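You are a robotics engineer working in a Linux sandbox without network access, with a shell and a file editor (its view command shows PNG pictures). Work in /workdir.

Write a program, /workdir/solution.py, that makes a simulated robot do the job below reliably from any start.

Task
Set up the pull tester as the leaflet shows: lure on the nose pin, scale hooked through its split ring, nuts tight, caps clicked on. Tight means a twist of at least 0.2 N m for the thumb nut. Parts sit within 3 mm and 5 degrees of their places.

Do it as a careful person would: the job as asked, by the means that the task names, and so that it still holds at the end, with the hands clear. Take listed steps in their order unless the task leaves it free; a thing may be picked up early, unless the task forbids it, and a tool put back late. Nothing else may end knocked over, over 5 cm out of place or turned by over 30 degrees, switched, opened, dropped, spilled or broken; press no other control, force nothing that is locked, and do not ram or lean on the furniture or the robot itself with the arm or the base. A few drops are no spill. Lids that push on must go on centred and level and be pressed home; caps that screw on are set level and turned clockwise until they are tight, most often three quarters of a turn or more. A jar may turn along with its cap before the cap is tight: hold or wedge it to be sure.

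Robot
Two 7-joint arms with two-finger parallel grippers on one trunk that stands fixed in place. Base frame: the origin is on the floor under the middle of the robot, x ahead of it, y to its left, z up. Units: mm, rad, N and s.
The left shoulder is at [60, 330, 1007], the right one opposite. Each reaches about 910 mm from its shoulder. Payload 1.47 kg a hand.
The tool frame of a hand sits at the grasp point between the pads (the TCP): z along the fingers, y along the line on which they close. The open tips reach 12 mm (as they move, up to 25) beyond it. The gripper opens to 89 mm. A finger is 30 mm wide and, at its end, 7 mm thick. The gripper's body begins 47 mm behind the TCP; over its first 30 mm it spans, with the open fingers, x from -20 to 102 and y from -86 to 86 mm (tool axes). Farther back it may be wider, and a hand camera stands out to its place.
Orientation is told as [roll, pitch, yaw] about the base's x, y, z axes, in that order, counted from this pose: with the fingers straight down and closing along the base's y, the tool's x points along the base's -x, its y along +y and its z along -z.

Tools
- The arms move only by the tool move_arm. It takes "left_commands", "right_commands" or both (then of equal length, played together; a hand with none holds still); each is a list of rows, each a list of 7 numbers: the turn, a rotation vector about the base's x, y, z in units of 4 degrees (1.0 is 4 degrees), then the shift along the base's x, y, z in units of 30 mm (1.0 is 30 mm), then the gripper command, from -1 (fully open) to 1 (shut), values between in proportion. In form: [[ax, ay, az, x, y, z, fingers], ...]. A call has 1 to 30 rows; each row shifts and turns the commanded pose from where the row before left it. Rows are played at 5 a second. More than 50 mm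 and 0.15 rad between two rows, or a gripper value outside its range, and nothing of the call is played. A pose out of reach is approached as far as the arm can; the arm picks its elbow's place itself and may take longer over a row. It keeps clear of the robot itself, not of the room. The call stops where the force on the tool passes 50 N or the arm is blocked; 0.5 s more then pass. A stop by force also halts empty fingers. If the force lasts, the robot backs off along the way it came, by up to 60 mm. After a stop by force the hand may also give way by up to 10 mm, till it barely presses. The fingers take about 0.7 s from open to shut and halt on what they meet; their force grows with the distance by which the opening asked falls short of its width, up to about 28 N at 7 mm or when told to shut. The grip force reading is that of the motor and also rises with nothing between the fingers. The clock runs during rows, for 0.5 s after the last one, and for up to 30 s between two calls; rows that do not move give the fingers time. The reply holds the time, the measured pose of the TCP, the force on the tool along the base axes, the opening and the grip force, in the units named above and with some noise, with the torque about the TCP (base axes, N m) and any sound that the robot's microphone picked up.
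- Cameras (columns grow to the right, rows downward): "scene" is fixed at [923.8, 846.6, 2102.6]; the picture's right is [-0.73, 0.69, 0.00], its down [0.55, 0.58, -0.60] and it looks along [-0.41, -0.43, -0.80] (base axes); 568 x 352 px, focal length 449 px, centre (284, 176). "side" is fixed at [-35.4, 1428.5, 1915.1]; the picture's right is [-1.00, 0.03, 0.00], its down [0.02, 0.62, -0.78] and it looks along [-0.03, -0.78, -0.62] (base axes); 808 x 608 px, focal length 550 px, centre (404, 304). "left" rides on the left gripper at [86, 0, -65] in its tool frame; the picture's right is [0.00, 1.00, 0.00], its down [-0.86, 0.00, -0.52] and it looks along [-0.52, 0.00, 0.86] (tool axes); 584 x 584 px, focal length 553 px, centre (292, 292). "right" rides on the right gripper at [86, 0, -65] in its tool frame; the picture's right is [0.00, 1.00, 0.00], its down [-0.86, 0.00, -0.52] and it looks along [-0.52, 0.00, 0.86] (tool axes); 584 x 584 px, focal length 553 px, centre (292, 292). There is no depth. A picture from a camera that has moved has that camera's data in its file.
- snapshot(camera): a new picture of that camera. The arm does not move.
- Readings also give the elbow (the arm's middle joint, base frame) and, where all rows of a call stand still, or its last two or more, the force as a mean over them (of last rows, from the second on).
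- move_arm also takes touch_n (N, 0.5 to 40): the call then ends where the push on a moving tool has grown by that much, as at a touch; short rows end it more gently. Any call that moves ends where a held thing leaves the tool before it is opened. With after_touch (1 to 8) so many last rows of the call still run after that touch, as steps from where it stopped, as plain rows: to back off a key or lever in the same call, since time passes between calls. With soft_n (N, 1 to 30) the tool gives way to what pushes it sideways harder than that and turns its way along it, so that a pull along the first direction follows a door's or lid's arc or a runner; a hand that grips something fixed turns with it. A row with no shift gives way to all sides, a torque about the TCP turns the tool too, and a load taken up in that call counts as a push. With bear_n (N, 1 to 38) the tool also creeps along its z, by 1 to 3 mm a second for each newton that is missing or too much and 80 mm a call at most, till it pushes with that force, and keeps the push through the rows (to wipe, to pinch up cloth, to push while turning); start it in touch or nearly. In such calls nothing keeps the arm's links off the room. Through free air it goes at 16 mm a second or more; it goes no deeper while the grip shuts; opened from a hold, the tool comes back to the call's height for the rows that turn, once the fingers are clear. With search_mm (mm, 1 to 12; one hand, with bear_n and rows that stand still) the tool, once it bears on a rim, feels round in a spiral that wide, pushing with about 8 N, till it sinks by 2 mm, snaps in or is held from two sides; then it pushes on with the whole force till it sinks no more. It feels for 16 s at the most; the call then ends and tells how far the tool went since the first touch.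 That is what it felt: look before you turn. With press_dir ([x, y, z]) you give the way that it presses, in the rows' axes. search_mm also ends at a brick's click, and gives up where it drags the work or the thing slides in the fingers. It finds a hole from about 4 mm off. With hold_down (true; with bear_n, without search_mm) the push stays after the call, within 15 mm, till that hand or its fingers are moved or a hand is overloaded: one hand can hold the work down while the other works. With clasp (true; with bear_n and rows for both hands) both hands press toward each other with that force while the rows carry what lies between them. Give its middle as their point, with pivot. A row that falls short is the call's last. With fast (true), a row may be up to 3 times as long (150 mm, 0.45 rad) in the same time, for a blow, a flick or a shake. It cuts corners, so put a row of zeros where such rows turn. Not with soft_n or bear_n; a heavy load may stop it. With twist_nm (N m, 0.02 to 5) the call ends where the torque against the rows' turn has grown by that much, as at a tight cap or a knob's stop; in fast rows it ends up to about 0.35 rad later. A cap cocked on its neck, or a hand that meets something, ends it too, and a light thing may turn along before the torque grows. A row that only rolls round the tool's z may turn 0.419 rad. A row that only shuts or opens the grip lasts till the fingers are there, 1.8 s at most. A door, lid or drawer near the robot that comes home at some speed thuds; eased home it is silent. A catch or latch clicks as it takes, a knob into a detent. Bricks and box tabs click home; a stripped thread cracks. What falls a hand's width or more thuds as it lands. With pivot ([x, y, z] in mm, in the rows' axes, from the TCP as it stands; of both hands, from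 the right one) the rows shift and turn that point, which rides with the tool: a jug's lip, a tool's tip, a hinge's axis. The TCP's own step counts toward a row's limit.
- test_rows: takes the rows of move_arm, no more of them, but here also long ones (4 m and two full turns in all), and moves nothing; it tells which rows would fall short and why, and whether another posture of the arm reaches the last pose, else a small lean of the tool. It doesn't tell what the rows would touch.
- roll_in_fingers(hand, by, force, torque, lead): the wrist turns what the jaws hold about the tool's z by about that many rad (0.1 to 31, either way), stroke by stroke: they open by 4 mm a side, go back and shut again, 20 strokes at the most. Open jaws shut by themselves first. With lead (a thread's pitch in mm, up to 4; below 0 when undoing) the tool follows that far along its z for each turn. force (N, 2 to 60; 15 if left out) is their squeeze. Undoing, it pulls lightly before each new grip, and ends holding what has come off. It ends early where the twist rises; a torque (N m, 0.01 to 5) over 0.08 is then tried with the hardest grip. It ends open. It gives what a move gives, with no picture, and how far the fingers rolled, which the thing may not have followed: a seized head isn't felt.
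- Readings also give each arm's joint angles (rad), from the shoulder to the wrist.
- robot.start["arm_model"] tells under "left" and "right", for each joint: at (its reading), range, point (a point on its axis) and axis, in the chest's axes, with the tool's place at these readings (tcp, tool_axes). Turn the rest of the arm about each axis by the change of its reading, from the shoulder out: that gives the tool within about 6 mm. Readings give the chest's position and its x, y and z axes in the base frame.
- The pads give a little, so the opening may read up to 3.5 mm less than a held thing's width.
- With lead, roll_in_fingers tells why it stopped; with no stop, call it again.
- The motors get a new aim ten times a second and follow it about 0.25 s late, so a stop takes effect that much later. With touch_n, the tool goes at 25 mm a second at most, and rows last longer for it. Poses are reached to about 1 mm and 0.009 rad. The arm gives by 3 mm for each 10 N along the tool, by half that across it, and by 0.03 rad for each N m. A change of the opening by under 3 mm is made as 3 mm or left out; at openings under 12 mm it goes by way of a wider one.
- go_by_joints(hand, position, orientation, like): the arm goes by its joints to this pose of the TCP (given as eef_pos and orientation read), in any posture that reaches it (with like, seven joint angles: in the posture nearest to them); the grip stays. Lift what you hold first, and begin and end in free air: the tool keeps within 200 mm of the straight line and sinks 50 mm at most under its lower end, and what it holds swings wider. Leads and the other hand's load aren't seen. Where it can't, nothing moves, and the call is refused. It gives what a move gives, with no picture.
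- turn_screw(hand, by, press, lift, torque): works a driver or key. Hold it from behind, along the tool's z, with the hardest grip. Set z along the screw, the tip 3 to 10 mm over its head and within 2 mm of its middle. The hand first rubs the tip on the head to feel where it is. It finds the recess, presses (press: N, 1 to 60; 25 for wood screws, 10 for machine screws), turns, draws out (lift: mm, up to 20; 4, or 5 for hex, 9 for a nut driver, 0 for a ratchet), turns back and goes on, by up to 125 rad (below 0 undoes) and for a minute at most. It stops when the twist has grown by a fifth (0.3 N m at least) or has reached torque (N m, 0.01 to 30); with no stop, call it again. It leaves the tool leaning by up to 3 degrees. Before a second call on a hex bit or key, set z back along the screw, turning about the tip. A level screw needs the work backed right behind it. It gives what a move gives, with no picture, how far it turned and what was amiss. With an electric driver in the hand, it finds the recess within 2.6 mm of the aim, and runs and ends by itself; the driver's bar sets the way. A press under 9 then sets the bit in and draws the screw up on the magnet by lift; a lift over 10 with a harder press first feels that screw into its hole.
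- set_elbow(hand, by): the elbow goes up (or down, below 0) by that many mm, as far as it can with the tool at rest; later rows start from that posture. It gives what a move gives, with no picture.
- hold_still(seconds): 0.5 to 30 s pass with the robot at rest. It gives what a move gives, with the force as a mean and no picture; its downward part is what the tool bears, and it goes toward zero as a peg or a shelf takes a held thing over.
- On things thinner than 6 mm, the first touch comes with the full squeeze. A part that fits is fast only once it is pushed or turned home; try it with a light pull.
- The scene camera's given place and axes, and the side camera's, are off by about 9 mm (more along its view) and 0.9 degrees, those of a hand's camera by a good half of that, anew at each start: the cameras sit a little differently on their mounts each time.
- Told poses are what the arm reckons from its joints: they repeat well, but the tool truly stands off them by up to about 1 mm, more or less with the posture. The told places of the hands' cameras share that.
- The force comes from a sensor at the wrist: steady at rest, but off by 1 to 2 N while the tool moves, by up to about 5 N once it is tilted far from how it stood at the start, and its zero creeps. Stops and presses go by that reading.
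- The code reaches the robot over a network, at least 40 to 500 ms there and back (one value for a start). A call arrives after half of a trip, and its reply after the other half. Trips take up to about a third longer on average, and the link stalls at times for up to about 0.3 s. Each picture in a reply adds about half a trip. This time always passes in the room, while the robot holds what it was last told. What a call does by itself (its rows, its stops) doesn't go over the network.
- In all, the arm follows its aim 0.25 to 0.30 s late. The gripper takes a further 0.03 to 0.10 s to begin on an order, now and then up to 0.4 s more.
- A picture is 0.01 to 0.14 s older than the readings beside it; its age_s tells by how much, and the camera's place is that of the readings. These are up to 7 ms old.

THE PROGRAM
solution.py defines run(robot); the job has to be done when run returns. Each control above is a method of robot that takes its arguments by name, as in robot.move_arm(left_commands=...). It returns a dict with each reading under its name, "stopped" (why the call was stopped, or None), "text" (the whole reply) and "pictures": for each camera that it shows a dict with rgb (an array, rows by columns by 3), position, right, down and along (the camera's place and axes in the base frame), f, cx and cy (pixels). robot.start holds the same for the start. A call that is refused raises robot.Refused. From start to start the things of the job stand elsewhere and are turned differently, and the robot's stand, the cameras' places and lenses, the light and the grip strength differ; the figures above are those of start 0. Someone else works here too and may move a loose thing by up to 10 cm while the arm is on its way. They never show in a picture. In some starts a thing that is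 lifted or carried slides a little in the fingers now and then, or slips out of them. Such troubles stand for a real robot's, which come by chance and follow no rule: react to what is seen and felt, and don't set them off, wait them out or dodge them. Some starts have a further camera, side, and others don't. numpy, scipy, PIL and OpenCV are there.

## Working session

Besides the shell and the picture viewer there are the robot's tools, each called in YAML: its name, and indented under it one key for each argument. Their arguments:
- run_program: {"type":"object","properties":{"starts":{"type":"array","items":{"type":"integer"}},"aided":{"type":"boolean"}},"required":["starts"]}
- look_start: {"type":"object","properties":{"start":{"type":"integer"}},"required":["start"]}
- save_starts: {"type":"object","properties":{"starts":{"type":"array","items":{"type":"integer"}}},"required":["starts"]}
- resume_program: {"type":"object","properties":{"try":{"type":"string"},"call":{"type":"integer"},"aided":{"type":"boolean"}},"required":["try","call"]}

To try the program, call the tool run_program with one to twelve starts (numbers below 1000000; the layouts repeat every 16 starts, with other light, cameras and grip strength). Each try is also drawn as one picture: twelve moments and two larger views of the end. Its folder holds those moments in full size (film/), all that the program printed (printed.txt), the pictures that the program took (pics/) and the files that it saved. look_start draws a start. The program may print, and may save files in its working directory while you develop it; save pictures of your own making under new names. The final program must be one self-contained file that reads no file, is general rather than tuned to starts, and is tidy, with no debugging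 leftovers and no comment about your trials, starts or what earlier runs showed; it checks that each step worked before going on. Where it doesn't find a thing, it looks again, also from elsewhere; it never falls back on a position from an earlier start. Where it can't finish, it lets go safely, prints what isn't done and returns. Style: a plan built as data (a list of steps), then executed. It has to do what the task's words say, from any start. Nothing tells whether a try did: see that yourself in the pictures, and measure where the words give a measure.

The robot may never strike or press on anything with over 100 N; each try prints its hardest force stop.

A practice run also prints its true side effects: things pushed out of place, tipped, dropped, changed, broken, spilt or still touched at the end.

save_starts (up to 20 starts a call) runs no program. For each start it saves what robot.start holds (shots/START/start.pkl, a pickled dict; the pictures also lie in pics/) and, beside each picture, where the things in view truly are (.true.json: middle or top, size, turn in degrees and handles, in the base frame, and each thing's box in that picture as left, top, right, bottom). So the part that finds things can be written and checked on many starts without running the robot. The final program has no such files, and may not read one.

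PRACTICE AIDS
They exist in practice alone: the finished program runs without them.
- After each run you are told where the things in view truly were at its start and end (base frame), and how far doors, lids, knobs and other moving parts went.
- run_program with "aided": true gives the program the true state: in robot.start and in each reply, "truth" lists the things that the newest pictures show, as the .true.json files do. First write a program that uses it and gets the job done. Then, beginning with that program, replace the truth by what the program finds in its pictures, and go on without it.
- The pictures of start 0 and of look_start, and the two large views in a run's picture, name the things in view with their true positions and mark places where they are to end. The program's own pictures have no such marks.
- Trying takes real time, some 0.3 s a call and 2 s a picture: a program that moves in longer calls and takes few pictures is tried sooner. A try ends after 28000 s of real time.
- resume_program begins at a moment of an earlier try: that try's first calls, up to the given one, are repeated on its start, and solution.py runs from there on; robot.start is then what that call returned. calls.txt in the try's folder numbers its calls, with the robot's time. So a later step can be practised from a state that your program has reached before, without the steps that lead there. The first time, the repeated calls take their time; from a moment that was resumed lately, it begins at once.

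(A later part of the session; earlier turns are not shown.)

```bash
cd /workdir && cat src/e_arm.py src/f_plan.py src/b2_hand.py
```

```text
# ---------------------------------------------------------------------------
# The arms
# ---------------------------------------------------------------------------

class Setback(Exception):
    """Something did not go as it should; the step is taken up again from a new look."""


DOWN = np.diag([-1.0, 1.0, -1.0])
SHOULDER = (60, 330, 0)
LINKS = np.array([(0, 0, 0), (0, 0, 293), (52.5, 0, 0), (-77.5, 0, 342.5), (0, 0, 0), (-76, 0, 97), (0, 0, 149.8)])
REACH = 642.0               # of the wrist from the shoulder
STEEPEST = 1.1              # lean of the tool
CARRY_HEIGHT = 115.0        # over the table, for the lowest point of a hand and its load
QUICK, STEADY, SLOW = 40.0, 5.0, 1.5      # mm in a row


class Arm:
    def __init__(self, robot, name, readings):
        self.robot, self.name, self.readings = robot, name, readings
        self.side = 1 if name == 'left' else -1
        self.shoulder = readings['chest position'] + np.multiply(SHOULDER, (1, self.side, 1))
        self.lens, self.biases = Lens(), []
        self.opening, self.parked = WIDEST, False
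        self.held = self.grip = None        # the thing in the fingers, and its pose in the tool's frame

    # -- geometry, for postures with the elbow straight up

    def joints(self, T):
        """The joint angles for these poses of the tool, and the wrist's distance from the shoulder."""
        upper, fore = LINKS[1] + LINKS[2], LINKS[3]
        a, b, z = norm(upper), norm(fore), T[..., :3, 2]
        flange = T[..., :3, 3] - (LINKS[5] + LINKS[6])[2] * z - self.shoulder
        along = unit(flange)
        for _ in range(8):
            aside = unit(dot(along, z)[..., None] * z - along)
            wrist = flange - LINKS[5, 0] * aside
            span = np.clip(norm(wrist), 100, a + b - 0.01)
            heading, slope = np.arctan2(wrist[..., 1], wrist[..., 0]), np.arccos(unit(wrist)[..., 2])
            lift = slope - np.arccos((a * a + span ** 2 - b * b) / (2 * a * span)) - math.atan2(upper[0], upper[2])
            drop = slope + np.arccos((b * b + span ** 2 - a * a) / (2 * b * span)) - math.atan2(fore[0], fore[2])
            along = np.stack([np.sin(drop) * np.cos(heading), np.sin(drop) * np.sin(heading), np.cos(drop)], -1)
        elbow, bend, x = np.stack([-np.sin(heading), np.cos(heading), 0 * heading], -1), np.cross(z, aside), T[..., :3, 0]
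        twist = np.arctan2(dot(np.cross(elbow, bend), along), dot(elbow, bend))
        roll = np.arctan2(dot(np.cross(x, aside), z), -dot(aside, x))
        return np.stack([-self.side * heading, lift, 0 * lift, drop - lift, -self.side * twist,
                         np.arccos(np.clip(dot(along, z), -1, 1)), -self.side * roll], -1), norm(wrist)

    def tool(self, joints):
        T = pose(self.shoulder)
        for i, link in enumerate(LINKS):
            T = T @ pose(R=rot(joints[..., i, None] * (EY if i % 2 else -self.side * EZ))) @ pose(link)
        return T @ pose(R=rot(PI * EZ))

    def strain(self, T):
        """A cost for each pose of the tool: it grows near the arm's limits and is infinite beyond them."""
        q, span = self.joints(T)
        left = np.min([(REACH - span) / 30, (span - 260) / 60, (2.85 - np.abs(q[..., 6])) / 0.4,
                       (q[..., 5] - 0.25) / 0.25, (2.6 - q[..., 5]) / 0.3, (1.9 - np.abs(q[..., 4])) / 0.5], axis=0)
        return np.where(left > 0, np.maximum(1 - left, 0), np.inf)

    def raised(self, T, rise):
        """That pose so much higher, and drawn in toward the shoulder as far as the reach needs it."""
        T = shifted(T, rise * EZ)
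        for _ in range(40):
            if self.joints(T)[1] > REACH:
                T = shifted(T, 3 * unit((self.shoulder - T[:3, 3]) * (1, 1, 0)))
        return T

    def outline(self):
        """Points on the hand and on its load, in the tool's frame."""
        load = [apply(self.grip, self.held.shape.skin)] if self.held else []
        return np.vstack([hand_outline(18, round(self.read('gripper_width') / 10 + 0.4) * 10)] + load)

    def above(self, T, table):
        return self.raised(T, max(0.0, table + CARRY_HEIGHT - apply(T, self.outline())[:, 2].min()))

    # -- readings

    def read(self, what):
        return np.array(self.readings[f'{self.name}_{what}'], float)

    @property
    def T(self):
        return pose(self.read('eef_pos') + self.lens.shift,
                    Rotation.from_euler('xyz', self.read('orientation')).as_matrix() @ DOWN)

    def look(self):
        picture = self.robot.snapshot(camera=self.name)['pictures'][self.name]
        self.biases.append(picture['position'] + self.lens.shift - apply(self.T, CAMERA[:3, 3]))
        return View(picture, self.lens, np.median(self.biases, axis=0), float(self.read('gripper_width')))

    # -- moves

    def call(self, control, **arguments):
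        """Runs a control, and tells whether it was stopped."""
        self.parked = False
        try:
            self.readings.update(control(**arguments))
        except self.robot.Refused as refusal:
            raise Setback(f'a move was refused ({refusal})') from None
        if self.held:
            self.held.T = self.T @ self.grip
            if self.read('gripper_width') < min(hold[1] for hold in self.held.kind.holds) * 0.5:
                thing, self.held = self.held, None
                raise Setback(f'the {thing.kind.name} slipped out of the fingers')
        return bool(self.readings['stopped'])

    def play(self, steps, **options):
        """Plays rows of (turn, shift) in rad and mm, and tells whether they were stopped."""
        rows = [[*map(float, turn / math.radians(4)), *map(float, shift / 30), 1 - 2 * float(self.opening) / WIDEST]
                for turn, shift in steps]
        return any(self.call(self.robot.move_arm, **{f'{self.name}_commands': rows[i:i + 30]}, **options)
                   for i in range(0, len(rows), 30))

    def stay(self, rows=1, **options):
        return self.play([(np.zeros(3), np.zeros(3))] * rows, **options)

    def follow(self, legs, **options):
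        """Goes in straight lines through (pose, mm in a row) pairs, and tells whether it was stopped."""
        steps, at = [], self.T
        for T, pace in legs:
            turn, shift, at = rotvec(T[:3, :3] @ at[:3, :3].T), T[:3, 3] - at[:3, 3], T
            count = math.ceil(max(norm(shift) / pace, norm(turn) / min(0.14, pace / 50), 0.1))
            steps += [(turn / count, shift / count)] * count
        return self.play(steps, **options)

    def move(self, *legs, **options):
        if self.follow(legs, **options):
            raise Setback('the hand met something on its way')

    def fingers(self, opening):
        self.opening = min(opening, WIDEST)
        self.stay()

    def clearance(self, route, ground):
        """By how much the hand and its load clear the room when the joints turn evenly from pose to pose."""
        ends = np.vstack([self.read('joint angles'), self.joints(np.array(route))[0]])
        path = np.linspace(ends[:-1], ends[1:], 16).reshape(-1, 7)
        points = apply(self.tool(path), self.outline())
        return min(ground.gap(points, 20).min(), points[..., 2].min() - ground.table - 75)

    def travel(self, T, ground):
        """Goes there through free air: straight, or else by way of higher poses."""
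        def back(T):
            return self.raised(shifted(T, -120 * EX * (T[0, 3] > 500)), 130)

        routes = [[T], [self.raised(self.T, 50), T], [self.raised(T, 50), T], [back(T), T], [back(self.T), T],
                  [self.raised(self.T, 70), self.raised(T, 70), T], [back(self.T), back(T), T]]
        routes = [route for route in routes if len(route) == 1 or np.isfinite(self.strain(np.array(route[:-1]))).all()]
        for stop in max(routes, key=lambda route: min(self.clearance(route, ground), 15) - 2 * len(route)):
            angles = Rotation.from_matrix(stop[:3, :3] @ DOWN).as_euler('xyz')
            if self.call(self.robot.go_by_joints, hand=self.name, position=(stop[:3, 3] - self.lens.shift).tolist(),
                         orientation=angles.tolist(), like=self.joints(stop)[0].tolist()):
                raise Setback('the arm was stopped on its way')
        self.stay()

    def park(self, ground):
        if not self.parked:
            self.travel(pose(self.shoulder + (330, 60 * self.side, 80), rot(PI * EZ) @ DOWN), ground)
            self.parked = True


# ---------------------------------------------------------------------------
# Choosing views, grasps and places to set a part down between two grasps
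# ---------------------------------------------------------------------------

SLACK = 4.5     # between an open finger and the part


def facing(eyes, target, ups):
    """The poses of the tool for which the camera looks from each eye at the target."""
    along = unit(target - eyes)
    right = unit(np.cross(along, ups))
    return pose(eyes, np.stack([right, np.cross(along, right), along], -1)) @ inv(CAMERA)


def choose_view(arms, target, distance, ground, in_the_way, taken, rolled):
    """An arm and a pose from which it sees the target, well apart from the views already taken.

    `rolled` is the weight of having the camera turned differently about its own axis too."""
    far, slant, heading, roll = (a.ravel() for a in np.meshgrid(
        (1, 1.2, 1.5, 2), (0.2, 0.45, 0.7), np.arange(12) * PI / 6, np.arange(8) * PI / 4))
    rays = np.column_stack([np.sin(slant) * np.cos(heading), np.sin(slant) * np.sin(heading), np.cos(slant)])
    tools = facing(target + distance * far[:, None] * rays, target, rot(roll[:, None] * EZ) @ EX)
    points = apply(tools, hand_outline())
    free = (tools[:, 2, 2] < -math.cos(STEEPEST)) & (ground.gap(points, 20) > 20)
    free &= points[..., 2].min(1) > ground.table + 95
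    sight = target + rays[:, None] * np.arange(15, 200, 6)[:, None]
    costs = 3 * far + 2 * np.abs(slant - 0.47) + 3 * (in_the_way.gap(sight) < 0) + np.where(free, 0, np.inf)
    for view in taken:
        costs += 4 * np.maximum(1 - np.arccos(np.clip(rays @ unit(view.eye - target), -1, 1)) / 0.9, 0)
        costs += rolled * np.maximum(tools[:, :3, 1] @ view.tool[:3, 1], 0)
    costs = np.array([costs + arm.strain(tools) + 1.5 * arm.parked
                      + 0.6 * np.abs(arm.joints(tools)[0] - arm.read('joint angles')).max(1) for arm in arms])
    which, best = np.unravel_index(costs.argmin(), costs.shape)
    if np.isinf(costs[which, best]):
        raise Setback('no hand can look there')
    return arms[which], tools[best]


@functools.cache
class Grasps:
    """The ways to grip a kind of part: the tool's pose in the part's frame, the width, where the pads bear, a cost."""

    def __init__(self, kind):
        found = [grasp for hold in kind.holds for grasp in self.around(kind, *hold)]
        self.T, self.width, self.spot, self.cost = map(np.array, zip(*found))

    @staticmethod
    def around(kind, axis, width, centre, half):
        face = np.unique(np.array(list(itertools.product(np.linspace(-1, 1, 7), repeat=3))) * half, axis=0)
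        boxes = np.sort(hand_boxes(width + 1, width + 2 * SLACK), axis=-1)
        cloud = thinned(kind.shape.cloud, 5) - centre
        asides = (-10, -5, 0, 5, 10) if kind.round else (-10, 0, 10)
        for y, angle in itertools.product((axis, -axis), np.arange(36) * PI / 18):
            z = rot(angle * axis) @ np.roll(axis, 1)
            R = np.stack([np.cross(y, z), y, z], 1)
            spots, body = face @ R, cloud @ R
            for depth in (3.2, 5, 7.5, 11, 16, 24):
                tip = spots[:, 2].min() + depth
                origins = np.outer(asides, EX) + (tip - fingertip(width)) * EZ
                near = body[(np.abs(body[:, 1]) > width / 2) | (body[:, 2] < origins[0, 2] - 45), None]
                for origin in origins if tip < spots[:, 2].max() + 8 else ():
                    inset = np.minimum(15 - np.abs(spots[:, 0] - origin[0]), tip - spots[:, 2])
                    if inset.max() > 3 and not ((near - origin > boxes[..., 0]) & (near - origin < boxes[..., 1])).all(-1).any():
                        touched = face[inset > 0] + centre
                        spot = touched.mean(0)
                        cost = 6 / inset.max() + 4 / (2 + norm(touched.std(0))) + norm(spot - kind.middle) / 60
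                        yield pose(centre + R @ origin, R), width, spot, cost


def approach(T):
    """The way along which the open fingers leave a part: as near to straight up as their planes allow."""
    return unit(EZ - T[2, 1] * T[:3, 1])


def rate_tools(arms, tools, widths, ground, rise):
    """A cost for each arm and each pose of the tool; infinite where it can't get there, or rise from there."""
    costs = np.where(tools[:, 2, 2] < -math.cos(STEEPEST), 3 * (1 + tools[:, 2, 2]), np.inf)
    for width in np.unique(widths):
        ends, body = hand_points(width, width + 2 * SLACK)
        checks = ((hand_outline(width, width + 2 * SLACK), 0, 1.2, 1.2), (ends, 2, 1.2, 3), (body, 8, 4, 10))
        for points, grow, least, ample in checks:
            left = np.flatnonzero(np.isfinite(costs) & (widths == width))
            for some in np.array_split(left, 1 + len(left) * len(points) // 50000):
                gap = ground.gap(apply(tools[some], points), grow)
                costs[some] += np.where(gap > least, np.maximum(1 - gap / ample, 0), np.inf)
    left, costs = np.isfinite(costs), np.tile(costs, (len(arms), 1))
    costs[:, left] += [np.maximum(arm.strain(tools[left]), arm.strain(shifted(tools[left], rise * EZ))) for arm in arms]
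    return costs


class Station:
    """A pose of a part, and what it costs each arm to have each grasp on it there.

    With `askew`, the pads may also meet the part at so slight an angle that it rolls into line as they shut."""

    def __init__(self, arms, kind, T, ground, rise=25, askew=(0,)):
        grasps = Grasps(kind)
        spins, angles = np.repeat(kind.spins, len(askew), axis=0), np.tile(askew, len(kind.spins))
        tools = np.array([T @ spin @ turned(grasps.T, angle * grasps.T[:, :3, 0], grasps.spot) if angle
                          else T @ spin @ grasps.T for spin, angle in zip(spins, angles)])
        costs = rate_tools(arms, tools.reshape(-1, 4, 4), np.tile(grasps.width, len(tools)), ground, rise)
        costs = costs.reshape(len(arms), len(tools), -1) + 20 * np.abs(angles)[:, None]
        costs += 2 * np.abs(tools[..., 2, 1]) * kind.round
        best = costs.argmin(1)
        self.costs, self.poses = costs.min(1), T @ spins[best]
        self.tools = np.float32(tools[best, np.arange(len(grasps.T))])


def free_places(kind, R, room, ground):
    """Poses with about this tilt on flat, empty spots that both arms reach."""
    grid = Grid((570, 0), (130, 220), 10.0)
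    spots = grid.points(0).reshape(-1, 3)
    for yaw in np.arange(0, 2 * PI, 2 * PI if kind.round and abs(R[2, 2]) > 0.9 else PI / 6):
        poses = pose(spots - rot(yaw * EZ) @ R @ kind.middle, rot(yaw * EZ) @ R)
        space = ground.space(room)[ground.index(apply(poses, kind.shape.skin))].min(1)
        merit = np.minimum(space, 40) - np.abs(spots[:, 1]) / 12 - np.maximum(spots[:, 0] - 580, 0) / 5
        merit[space < 10] = -np.inf
        if np.isfinite(merit.max()):
            yield ground.drop(kind.shape.hull, poses[merit.argmax()], 0)


def stopovers(arms, kind, room, ground):
    """(station where the part is let go, station where it then lies, cost) for each way to set it down."""
    for i, rest in enumerate(kind.rests):
        size = np.ptp(kind.shape.hull @ rest.T, axis=0)
        for T in free_places(kind, rest, room, ground):
            lying = Station(arms, kind, T, ground)
            yield lying, lying, 3 + 0.5 * size[2] / size[:2].min()
            for lean in (lean for index, lean in kind.rolls if index == i):
                leaning = ground.drop(kind.shape.hull, turned(T, T[:3, :3] @ lean, apply(T, kind.middle)), 0)
                yield Station(arms, kind, leaning, ground), lying, 5


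Carry = collections.namedtuple('Carry', 'arm grasp width start tool end last')


def plan_carry(arms, thing, goal, room, last_costs, doubts):
    """The next carry on the cheapest way to the goal, which is a Station; stopovers change the grasp or the arm."""
    kind, grasps, ground = thing.kind, Grasps(thing.kind), Ground(room.table, room.without(thing))
    start = Station(arms, kind, thing.T, ground)
    if start.costs.min() > 2:
        start = Station(arms, kind, thing.T, ground, askew=(0, -0.12, 0.12))
    grip, stations, onward = grasps.cost + doubts, [goal], [goal.costs + last_costs]
    if (start.costs + grip + onward[0]).min() > (start.costs + grip).min() + (onward[0] + grip).min() + 4:
        ways = list(stopovers(arms, kind, room, ground))
        stations += [put for put, _, _ in ways]
        for _ in range(4):
            best = np.min(onward, axis=0) + grip
            onward = onward[:1] + [put.costs + cost + (get.costs + best).min() for put, get, cost in ways]
    totals = start.costs + grip + np.array(onward)
    if np.isinf(totals.min()):
        raise Setback(f'no grasp takes the {kind.name} to its place')
    where, arm, i = np.unravel_index(totals.argmin(), totals.shape)
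    return Carry(arms[arm], grasps.T[i], grasps.width[i], start.poses[arm, i], start.tools[arm, i].astype(float),
                 stations[where].poses[arm, i], where == 0)


def plan_strokes(arms, place, ground):
    """An arm and a grasp for turning the nut at this place, and the angles between which they can."""
    grasps, count = Grasps(NUT), len(NUT.spins)
    tools = ((place @ NUT.spins)[:, None] @ grasps.T).reshape(-1, 4, 4)
    costs = rate_tools(arms, tools, np.tile(grasps.width, count), ground, 35).reshape(len(arms), count, -1)
    spans = np.arange(2, 11)
    totals = np.array([np.max([np.roll(costs, -i, axis=1) for i in range(span + 1)], axis=0) + grasps.cost + 12 / span
                       for span in spans])
    if np.isinf(totals.min()):
        raise Setback('no hand can turn the nut')
    span, arm, last, i = np.unravel_index(totals.argmin(), totals.shape)
    return arms[arm], grasps.T[i], (last + spans[span]) * 2 * PI / count, last * 2 * PI / count


# ---------------------------------------------------------------------------
# The hand and the arm's geometry
# ---------------------------------------------------------------------------

WIDEST = 89.0


def fingertip(opening):
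    """How far the fingers end beyond the TCP; they swing on links 55 mm long."""
    return np.sqrt(55 ** 2 - (opening / 2 - 9) ** 2) - 30


def finger_boxes(closed, opened):
    """The room that the +y finger takes between two openings, as x, y and z ranges in the tool's frame."""
    near, far = closed / 2, opened / 2
    tip = max(fingertip(closed), fingertip(opened))
    return np.array([[(-15, 15), (near, far + 6.3), (tip - 47, tip)],
                     [(-9, 9), (near + 6, far + 12.3), (tip - 50, tip - 11.5)],
                     [(-14, 14), (near + 2, far + 18), (-55, tip - 43)],
                     [(-8, 8), (near + 15, far + 30), (-80, tip - 52)],
                     [(-8, 8), (near + 30, far + 51), (-90, tip - 62)]])


@functools.cache
def finger_shape(opening):
    s = Shape(20)
    for xs, ys, zs in finger_boxes(opening - 0.8, opening + 1.5)[:4]:
        for i in SIDES:
            s.box(xs * 1.05, ys * i, zs + 0.8, 'black')
    return s.done()


BODY_BOXES = np.array([[(-22, 32), (-53, 53), (-100, -47)], [(-37, 37), (-53, 53), (-165, -100)],
                       [(-56, -28), (-19, 19), (-124, -84)], [(72, 112), (-17, 17), (-105, -64)],
                       [(30, 80), (-6, 6), (-135, -90)], [(-55, 55), (-55, 55), (-300, -165)]])


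def hand_boxes(closed, opened):
    """The four boxes of the fingers' ends, then those of the rest of the hand."""
    return np.array([box * [[1], [i], [1]] for box in finger_boxes(closed, opened) for i in SIDES] + list(BODY_BOXES))


def box_points(boxes, step):
    s = Shape(step)
    for box in boxes:
        s.box(*box, 'black')
    return s.done().cloud


@functools.cache
def hand_points(closed, opened):
    """Points on the fingers' ends, and points on the rest of the hand."""
    boxes = hand_boxes(closed, opened)
    return box_points(boxes[:4], 4), np.vstack([box_points(boxes[4:-1], 13), box_points(boxes[-1:], 25)])


@functools.cache
def hand_outline(closed=WIDEST, opened=WIDEST):
    """The corners of the hand."""
    return np.array([corner for box in hand_boxes(closed, opened) for corner in itertools.product(*box)])
```

```bash
cd /workdir && cat src/c_vision.py; cat dev/hooks.py dev/mk.py dev/off.py dev/ed.py
```

```text
# ---------------------------------------------------------------------------
# Pictures, and fitting shapes to their edges
# ---------------------------------------------------------------------------

CAMERA = pose((86.3, 0, -65), np.stack([EY, -unit([0.8565, 0, 0.516]), unit([-0.516, 0, 0.8565])], 1))
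TONES = np.uint8(255 * np.linspace(0, 1, 256) ** 0.65)
ROUGH = ((12, 4), (8, 2.5), (5, 1.5))       # passes of a fit: pixels searched, and pixels of scatter expected
FINE = ((4, 1.2), (3, 0.8))


class Lens:
    """What the pictures have told of one hand: how its camera sits, how far the arm stands off its readings,
    and what colour the grey board has for it."""

    def __init__(self):
        self.mount, self.shift, self.grey = np.zeros(6), np.zeros(3), None


class View:
    """A hand camera's picture."""

    def __init__(self, picture, lens, bias, opening):
        left, _, right = np.linalg.svd(np.stack([picture[key] for key in ('right', 'down', 'along')], 1))
        self.told = pose(picture['position'] - bias, left @ right)
        self.lens, self.own, self.hand = lens, np.zeros(6), finger_shape(round(opening))
        self.f, self.centre = picture['f'], np.array([picture['cx'], picture['cy']]) - 0.5
        rgb = np.ascontiguousarray(picture['rgb'], np.uint8)
        self.size = np.array(rgb.shape[1::-1])
        self.tones = cv2.GaussianBlur(TONES[rgb], (0, 0), 0.8)
        self.small = cv2.resize(rgb, None, fx=0.5, fy=0.5, interpolation=cv2.INTER_AREA)
        self.colours = None
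        self.locate()

    def locate(self):
        self.T = stepped(stepped(shifted(self.told, self.lens.shift), self.lens.mount), self.own)
        self.eye, self.back = self.T[:3, 3], inv(self.T)
        self.tool = shifted(self.told, self.lens.shift) @ inv(CAMERA)

    def project(self, points):
        local = apply(self.back, points)
        return local[..., :2] / np.maximum(local[..., 2:], 20) * self.f + self.centre

    def inside(self, pixels, margin=0):
        return ((pixels > margin) & (pixels < self.size - 1 - margin)).all(-1)

    def hidden(self, points, things):
        hidden, rays = np.zeros(len(points), bool), unit(points - self.eye)
        for shape, T in [(self.hand, self.tool)] + [(thing.shape, thing.T) for thing in things]:
            toward = T[:3, 3] - self.eye
            near = np.flatnonzero((rays @ toward) ** 2 > toward @ toward - shape.radius ** 2)
            if len(near):
                hidden[near] |= shape.hides(-toward @ T[:3, :3], (points[near] - T[:3, 3]) @ T[:3, :3])
        return hidden

    def cover(self, solids, T, grow):
        """Where these solids lie in the small picture."""
        mask = np.zeros(self.small.shape[:2], np.uint8)
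        for corners, _ in solids:
            outline = np.clip(self.project(apply(T, corners)) / 2, -4000, 4000).astype(np.int32)
            cv2.fillConvexPoly(mask, cv2.convexHull(outline), 1)
        return cv2.dilate(mask, np.ones((2 * grow + 1,) * 2, np.uint8)) > 0

    def fingers(self, grow):
        return self.cover(self.hand.solids, self.tool, grow)


class Edges:
    """The steps in a picture's colour that lie near the edges of a thing."""

    def __init__(self, view, thing, others, reach, lying=True):
        points, tangents, weights = thing.shape.edges(apply(inv(thing.T), view.eye))
        placed = apply(thing.T, points)
        if lying:
            weights = weights * np.where(placed[:, 2] < apply(thing.T, thing.shape.hull)[:, 2].min() + 1.2, 0.15, 1)
        keep = np.flatnonzero((weights > 0) & view.inside(view.project(placed), reach + 3))
        keep = keep[~view.hidden(placed[keep], [thing] + [other for other in others if other is not thing])]
        self.view, self.thing, self.points, self.weights = view, thing, points[keep], weights[keep]
        self.pixels = view.project(placed[keep])
        along = unit(view.project(apply(thing.T, points[keep] + 0.1 * tangents[keep])) - self.pixels)
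        self.normals = along[:, ::-1] * [1, -1]
        self.places = self.strengths = np.zeros((0, 4))
        if len(keep):
            self.scan(along, reach)

    def scan(self, along, reach):
        steps = np.arange(-reach - 1, reach + 1.1, 0.5)
        lines = self.pixels[:, None] + self.normals[:, None] * steps[:, None]
        profile = sum(cv2.remap(self.view.tones, np.float32(lines + along[:, None] * aside), None,
                                cv2.INTER_CUBIC).astype(np.float32) for aside in (-1.5, 0, 1.5)) / 3
        slope = norm(profile[:, 3:] - profile[:, :-3]) / 1.5
        peaks = slope[:, 1:-1] * ((slope[:, 1:-1] > slope[:, :-2]) & (slope[:, 1:-1] >= slope[:, 2:]))
        rows, best = np.arange(len(lines))[:, None], np.argsort(-peaks, 1)[:, :4]
        before, top, after = (slope[rows, best + i] for i in range(3))
        between = np.clip((before - after) / np.minimum(before - 2 * top + after, -1e-6), -1, 1)
        self.places = steps[best + 2] + 0.25 + 0.25 * between
        strengths = np.maximum(peaks[rows, best] - 1.5, 0)
        self.strengths = strengths / (strengths + 6)

    def misses(self, scatter):
        """For each point: by how many pixels the picture's edge lies off it, and how sure that edge is."""
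        moved = self.view.project(apply(self.thing.T, self.points)) - self.pixels
        misses = self.places - (moved * self.normals).sum(1)[:, None]
        fits = self.strengths * np.exp(-0.5 * (misses / scatter) ** 2)
        total = fits.sum(1)
        return (fits * misses).sum(1) / (total + 1e-9), (fits * self.strengths).sum(1) / (total + 0.08)

    def slopes(self):
        """The points, and the pixels by which each moves across its edge for a mm along the base's axes."""
        placed, T = apply(self.thing.T, self.points), self.view.T
        local = apply(inv(T), placed)
        inward = -(self.normals * local[:, :2]).sum(1) / local[:, 2]
        return placed, np.column_stack([self.normals, inward]) * (self.view.f / local[:, 2:]) @ T[:3, :3].T


def fit(views, spreads, others, passes, axes=np.eye(3), lying=True, cameras=False):
    """Moves things till their edges lie on those of the pictures.

    spreads tells for each thing how far it may be off: mm along and rad about `axes`.
    With `cameras`, the lenses and the place of each view are corrected too."""
    blocks = dict(spreads)
    moved = {thing: np.zeros(6) for thing in spreads}
    for view in views if cameras else ():
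        blocks.update({view: [0.35] * 3 + [0.001] * 3, (view.lens, 'mount'): [7] * 3 + [0.015] * 3,
                       (view.lens, 'shift'): [0.8] * 3})
        moved.update({view: view.own, (view.lens, 'mount'): view.lens.mount, (view.lens, 'shift'): view.lens.shift})
    ends = np.cumsum([len(spread) for spread in blocks.values()])
    columns = {key: np.arange(end - len(blocks[key]), end) for key, end in zip(blocks, ends)}
    spread = np.concatenate(list(blocks.values())).astype(float)
    for reach, scatter in passes:
        found = [Edges(view, thing, others, reach, lying) for view in views for thing in spreads]
        for _ in range(3):
            matrix = np.eye(len(spread))
            vector = -np.concatenate([moved[key] for key in blocks]) / spread
            for edges in found:
                view, thing = edges.view, edges.thing
                misses, sure = edges.misses(scatter)
                points, slopes = edges.slopes()
                rows = {thing: np.hstack([slopes @ axes, np.cross(points - thing.middle, slopes) @ axes])}
                if cameras:
                    R, arms = view.T[:3, :3], points - view.eye
                    rows[view] = rows[view.lens, 'mount'] = -np.hstack([slopes @ R, np.cross(arms, slopes) @ R])
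                    rows[view.lens, 'shift'] = -slopes
                used = np.concatenate([columns[key] for key in rows])
                jacobian = np.hstack(list(rows.values())) * spread[used]
                weights = sure * edges.weights
                weights = weights / math.sqrt(1 + weights.sum() / 10) / max(0.6, scatter / 2) ** 2
                matrix[np.ix_(used, used)] += jacobian.T @ (jacobian * weights[:, None])
                vector[used] += jacobian.T @ (weights * misses)
            change = np.linalg.solve(matrix, vector) * spread
            for key in blocks:
                moved[key] += change[columns[key]]
            for thing in spreads:
                step = change[columns[thing]]
                thing.T = shifted(turned(thing.T, axes @ step[3:], thing.middle), axes @ step[:3])
            for view in views if cameras else ():
                view.locate()


def support(views, thing, others):
    """How much of the thing's edges the pictures bear out, and how much of them should show."""
    found = [Edges(view, thing, others, 3, lying=False) for view in views]
    return (sum(edges.misses(0.7)[1] @ edges.weights for edges in found), sum(edges.weights.sum() for edges in found))


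# ===== development hooks =====
import pickle as _pk, time as _tm, sys as _sys, os as _os, traceback as _tb
np.set_printoptions(precision=2, suppress=True, linewidth=200); cv2.setNumThreads(1)
_NAMES={'lure cradle':CRADLE,'striped pike lure':LURE,'clamp bridge':BRIDGE,'pull lever':LEVER,'brass spring scale':SCALE,'grooved guard post':POST,'amber guard':GUARD,'thumb nut':NUT,'pivot cap':PIVOT_CAP,'peg cap':PEG_CAP,'pull tester bed':BED,'tester board':BOARD,'pull tester leaflet':LEAFLET}
_KINDS={k.name:k for k in _NAMES.values()}
class _D: log=None; n=0; t=0; truth=[]; job=None; views=[]; events=[]; depth=0
def _say(*a):
    _D.log.write('%d %.0fs %.0fc '%(_D.n,_D.t,_tm.process_time())+' '*_D.depth+' '.join(map(str,a))+'\n'); _D.log.flush()
def _cmp(th):
    h=th.shape.hull; c=apply(th.T,(h.max(0)+h.min(0))/2); L=[t for t in _D.truth if _NAMES.get(t['name']) is th.kind]
    tilt=np.degrees(np.arccos(np.clip(th.T[2,2],-1,1))); s='%s at %s tilt %.1f'%(th.kind.name,c.round(1),tilt)
    if not L: return s
    t=min(L,key=lambda t:norm(c-t['centre'])); ax=th.T[:3,1]; dy=(np.degrees(np.arctan2(-ax[1],-ax[0]))-t['yaw']+180)%360-180
    if len(th.kind.spins)==2: dy=(dy+90)%180-90
    if th.kind.round or t['tilt']>60: dy=0
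    d=c-t['centre']; bad=norm(d)>2.2 or abs(tilt-t['tilt'])>4 or abs(dy)>3
    return s+' /%s err %s dyaw %.0f'%(t['tilt'],d.round(1),dy)+(' BAD' if bad else '')
class _Robot:
    def __init__(s,r): s.r=r; s.start=r.start; s.Refused=r.Refused
    def __getattr__(s,name):
        def f(**k):
            try: out=getattr(s.r,name)(**k)
            except s.r.Refused as e: _say('REFUSED',name,e); raise
            _D.n+=1; _D.t=out.get('time',_D.t)
            if name=='snapshot':
                _D.truth=out.get('truth') or []; _D.pic=out['pictures'][k['camera']]
            else:
                h=k.get('hand') or ('left' if 'left_commands' in k else 'right'); opt={a:b for a,b in k.items() if a in('touch_n','bear_n','twist_nm')}
                extra=' / '.join(l for l in out['text'].split('\n') if not l.startswith(('left','right','chest','time')))
                _D.calls.write('%d %s %s %s n%d %s %s %s F%s M%s w%s %s %s\n'%(_D.n,_D.t,name[:2],h[0],len(k.get(h+'_commands',[])),opt or '',out[h+'_eef_pos'],out[h+'_orientation'],out[h+'_contact_force'],out[h+'_ft_torque'],out[h+'_gripper_width'],out[h+'_finger_force'],extra[:330])); _D.calls.flush()
                if 'bear_n' in k or any(w in extra for w in('click','thud','crack','sound','heard')) or (out['stopped'] and not opt): _say('  >',extra[:260])
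            return out
        return f
def _state(job):
    r=job.room
    return dict(n=_D.n,lens=[(a.lens.mount.copy(),a.lens.shift.copy(),a.lens.grey,a.biases[:],a.opening) for a in job.arms],tight=set(job.tight),
      things=r and [(t.kind.name,t.T.copy(),t.home) for t in r.things],bare=r and np.packbits(r.bare),table=r and r.table,
      parts={k:r.things.index(t) for k,t in job.parts.items() if t in r.things})
def _restore(job,s):
    for a,(m,sh,g,b,o) in zip(job.arms,s['lens']): a.lens.mount,a.lens.shift,a.lens.grey,a.biases,a.opening=m.copy(),sh.copy(),g,b[:],o
    th=[Thing(_KINDS[k],T.copy()) for k,T,_ in s['things']]
    for t,(_,_,h) in zip(th,s['things']): t.home=h
    job.room=r=Room(th[0],th[1]); r.things=th; r.table=s['table']; r.bare=np.unpackbits(s['bare'])[:r.bare.size].reshape(r.bare.shape)>0
    job.parts={k:th[i] for k,i in s['parts'].items()}; job.tight=set(s['tight'])
def _event(what,**k):
    _pk.dump(dict(what=what,state=_state(_D.job),truth=_D.truth,**k),_D.ev); _D.ev.flush()
def _wrap(cls,name,before=None,after=None):
    f=getattr(cls,name) if cls else globals()[name]
    def g(*a,**k):
        c=before(*a,**k) if before else None
        out=f(*a,**k)
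        if after: after(out,c,*a,**k)
        return out
    setattr(cls,name,g) if cls else globals().__setitem__(name,g)
def _looked(v,c,arm):
    v.n=_D.n; p=_D.pic
    _pk.dump(dict(what='view',n=_D.n,arm=arm.name,pic={k:x for k,x in p.items() if k!='rgb'},png=cv2.imencode('.png',np.ascontiguousarray(p['rgb']))[1],bias=p['position']-v.told[:3,3],w=float(arm.read('gripper_width')),truth=_D.truth),_D.ev); _D.ev.flush()
def _lean(T): return np.degrees(np.arccos(-T[2,2]))*np.sign(T[2,0]+1e-6)
def _err(job,th,step):
    g=job.place(step,th.T); return 'off %s %s'%((th.middle-apply(g,th.kind.middle)).round(1),np.degrees(offset(g,th.T)[3:]).round(1))
def _install():
    _wrap(Arm,'look',after=_looked)
    _wrap(Job,'survey',after=lambda o,c,j:[_say('lens',[np.r_[a.lens.mount[:3],a.lens.mount[3:]*1e3,a.lens.shift].round(1) for a in j.arms],'bed',j.room.bed.T[:3,3],'missing',[k.name for k in j.missing()])])
    _wrap(Job,'gather',before=lambda j,v,*a:(j.missing() and _event('gather',views=[x.n for x in v],args=a),len(j.room.things))[1],after=lambda o,c,j,*a:[_say('found',t.kind.name,t.middle.round(),'tilt %.0f %.1f/%.2f'%(np.degrees(np.arccos(np.clip(t.T[2,2],-1,1))),t.odds,t.borne)) for t in j.room.things[c:]])
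    def step0(j,s): _D.step=s; _event('step',step=s.name); _say('=====',s.name)
    _wrap(Job,'carry_out',before=step0)
    _wrap(Job,'refit',before=lambda j,t,v,m,h:(_event('refit',thing=j.room.things.index(t),views=[x.n for x in v],args=(m,h)),t.middle)[1],after=lambda o,c,j,t,*a:_say('refit',_cmp(t),'moved %.1f'%norm(t.middle-c)) if o else _say('LOST',t.kind.name,c.round()))
    _wrap(Job,'refit_bed',before=lambda j,v:j.room.bed.T.copy(),after=lambda o,c,j,v:norm(offset(c,j.room.bed.T)*[1,1,1,0,0,150])>.6 and _say('bed moved',offset(c,j.room.bed.T)[[0,1,2,5]]*[1,1,1,57],'now',j.room.bed.T[:3,3]))
    _wrap(Job,'locate',after=lambda t,c,j,s:norm(t.middle-apply(j.place(s),t.kind.middle))<20 and _say('sits?',_err(j,t,s)))
    _wrap(None,'plan_carry',before=lambda a,t,*r:_event('plan',thing=_D.job.room.things.index(t),step=_D.step.name),after=lambda c,_,a,t,*r:_say('carry',c.arm.name,'w',c.width,'lean %.0f>%.0f'%(_lean(c.tool),_lean(c.end@c.grasp)),'tip',apply(c.grasp,fingertip(c.width)*EZ).round(1),'last' if c.last else 'via %s tilt %.0f'%(c.end[:3,3].round(),np.degrees(np.arccos(np.clip(c.end[2,2],-1,1))))))
    _wrap(None,'plan_strokes',after=lambda o,c,*a:_say('strokes',o[0].name,'lean %.0f'%_lean(o[1]),'span %.0f'%np.degrees(o[2]-o[3]),'tip',apply(o[1],fingertip(25)*EZ).round(1)))
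    _wrap(None,'confirm',before=lambda t,v,r:(_event('confirm',thing=r.things.index(t),views=[x.n for x in t.views+[v]]),t.T.copy())[1],after=lambda o,c,t,*a:(not o or norm(t.T[:3,3]-c[:3,3])>.7) and _say('confirm',o,(t.T[:3,3]-c[:3,3]).round(1)))
    _wrap(None,'find_in_hand',before=lambda v,t,o:_event('hand',thing=_D.job.room.things.index(t),views=[v.n],step=_D.step.name))
    def load(o,c,j,arm):
        t=arm.held; d=apply(arm.grip,t.kind.middle)-apply(c,t.kind.middle); _say('load slid',d.round(1),np.degrees(rotvec(arm.grip[:3,:3]@c[:3,:3].T)).round(1),_err(j,t,_D.step))
    _wrap(Job,'check_load',before=lambda j,a:a.grip.copy(),after=load)
    init=Setback.__init__
    Setback.__init__=lambda s,*a:(_say('SETBACK',*a),init(s,*a))[1]
_run=run
def run(robot):
    _D.log=open('mylog.txt','w'); _D.calls=open('mycalls.txt','w'); _D.ev=open('events.pkl','wb'); _install()
    init=Job.__init__
    def new(s,r):
        init(s,r); _D.job=s
        if _RESUME:
            st=_pk.loads(_RESUME); _restore(s,st); _D.n=st['n']; s.survey=lambda:None
            del PLAN[:[x.name for x in PLAN].index(st['step'])]
    Job.__init__=new
    try: _run(_Robot(robot))
    except Exception: _say(_tb.format_exc()); raise
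    _say('END')
_RESUME=None
"""mk.py [final | RUN STEP]: writes solution.py"""
import sys,pickle; sys.path.insert(0,'/workdir/dev'); import build
def events(run):
    f=open(f'/workdir/runs/{run}/events.pkl','rb')
    while True:
        try: yield pickle.load(f)
        except Exception: return
if __name__=='__main__':
    src=build.src
    if sys.argv[1:]!=['final']: src+=open('/workdir/dev/hooks.py').read()
    if len(sys.argv)>2:
        e=[e for e in events(sys.argv[1]) if e['what']=='step' and e['step']==sys.argv[2]][0]; st=dict(e['state'],step=sys.argv[2])
        src+='_RESUME=%r\n'%pickle.dumps(st); print('resume at call',st['n'])
    open('/workdir/solution.py','w').write(src); compile(src,'solution.py','exec')
import os,sys; os.environ['OMP_NUM_THREADS']='1'; os.environ['OPENBLAS_NUM_THREADS']='1'
sys.path.insert(0,'/workdir/dev'); import build
from sol import *
import pickle,time
from mont import mont
from base import rpy2R
np.set_printoptions(precision=2,suppress=True,linewidth=170); cv2.setNumThreads(1)
NAMES={'lure cradle':CRADLE,'striped pike lure':LURE,'clamp bridge':BRIDGE,'pull lever':LEVER,'brass spring scale':SCALE,'grooved guard post':POST,'amber guard':GUARD,'thumb nut':NUT,'pivot cap':PIVOT_CAP,'peg cap':PEG_CAP,'pull tester bed':BED,'tester board':BOARD,'pull tester leaflet':LEAFLET}
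def bbc(k): h=k.shape.hull; return (h.max(0)+h.min(0))/2
def loadsv(f):
    L=[r for r in pickle.load(open(f,'rb')) if r['cam'] in('left','right')]
    lens={h:Lens() for h in('left','right')}; V=[]; tr={}
    for h in lens:
        B=[r['pic']['position']-apply(pose(r['read'][h+'_eef_pos'],rpy2R(r['read'][h+'_orientation'])),CAMERA[:3,3]) for r in L if r['cam']==h]
        lens[h].bias=np.median(B,0) if B else 0
    for r in L:
        h=r['cam']; v=View(r['pic'],lens[h],lens[h].bias,r['read'][h+'_gripper_width']); v.tag=r['tag']; v.side=h; v.rgb=r['pic']['rgb']; V.append(v)
        for t in r['truth'] or []: tr[t['name'],tuple(t['centre'])]=t
    return V,lens,list(tr.values())
def truething(t):
    k=NAMES[t['name']]; R=rot(np.radians(t['yaw']+90)*EZ); th=Thing(k,pose(t['centre']-R@bbc(k),R)); th.t=t; return th
def draw(v,things,center=None,half=146,size=400,others=None,lying=True):
    im=TONES[v.rgb][...,::-1].copy(); zoom=size/2/half
    c=np.array([291.5,291.5]) if center is None else v.project(np.array(center,float))
    M=np.array([[zoom,0,zoom*(half-c[0])],[0,zoom,zoom*(half-c[1])]],float)
    out=cv2.warpAffine(im,M,(size,size),flags=cv2.INTER_CUBIC if zoom>1 else cv2.INTER_AREA)
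    for th in things:
        e=Edges(v,th,others or things,3,lying)
        for uv,s in zip(e.pixels@M[:,:2].T+M[:,2],e.misses(.7)[1]): cv2.circle(out,tuple(int(x) for x in uv*16),10,(0,255,0) if s>.2 else (255,0,255),-1,cv2.LINE_AA,4)
    return out
def sub(f,a,b):
    f='/workdir/src/'+f+'.py'; s=open(f).read(); assert s.count(a)==1,(f,s.count(a),a); open(f,'w').write(s.replace(a,b))
def between(f,a,b,new):
    f='/workdir/src/'+f+'.py'; s=open(f).read(); assert s.count(a)==1,(f,s.count(a),a); i=s.index(a); j=s.index(b,i+1) if b else len(s); open(f,'w').write(s[:i]+new+s[j:])
```

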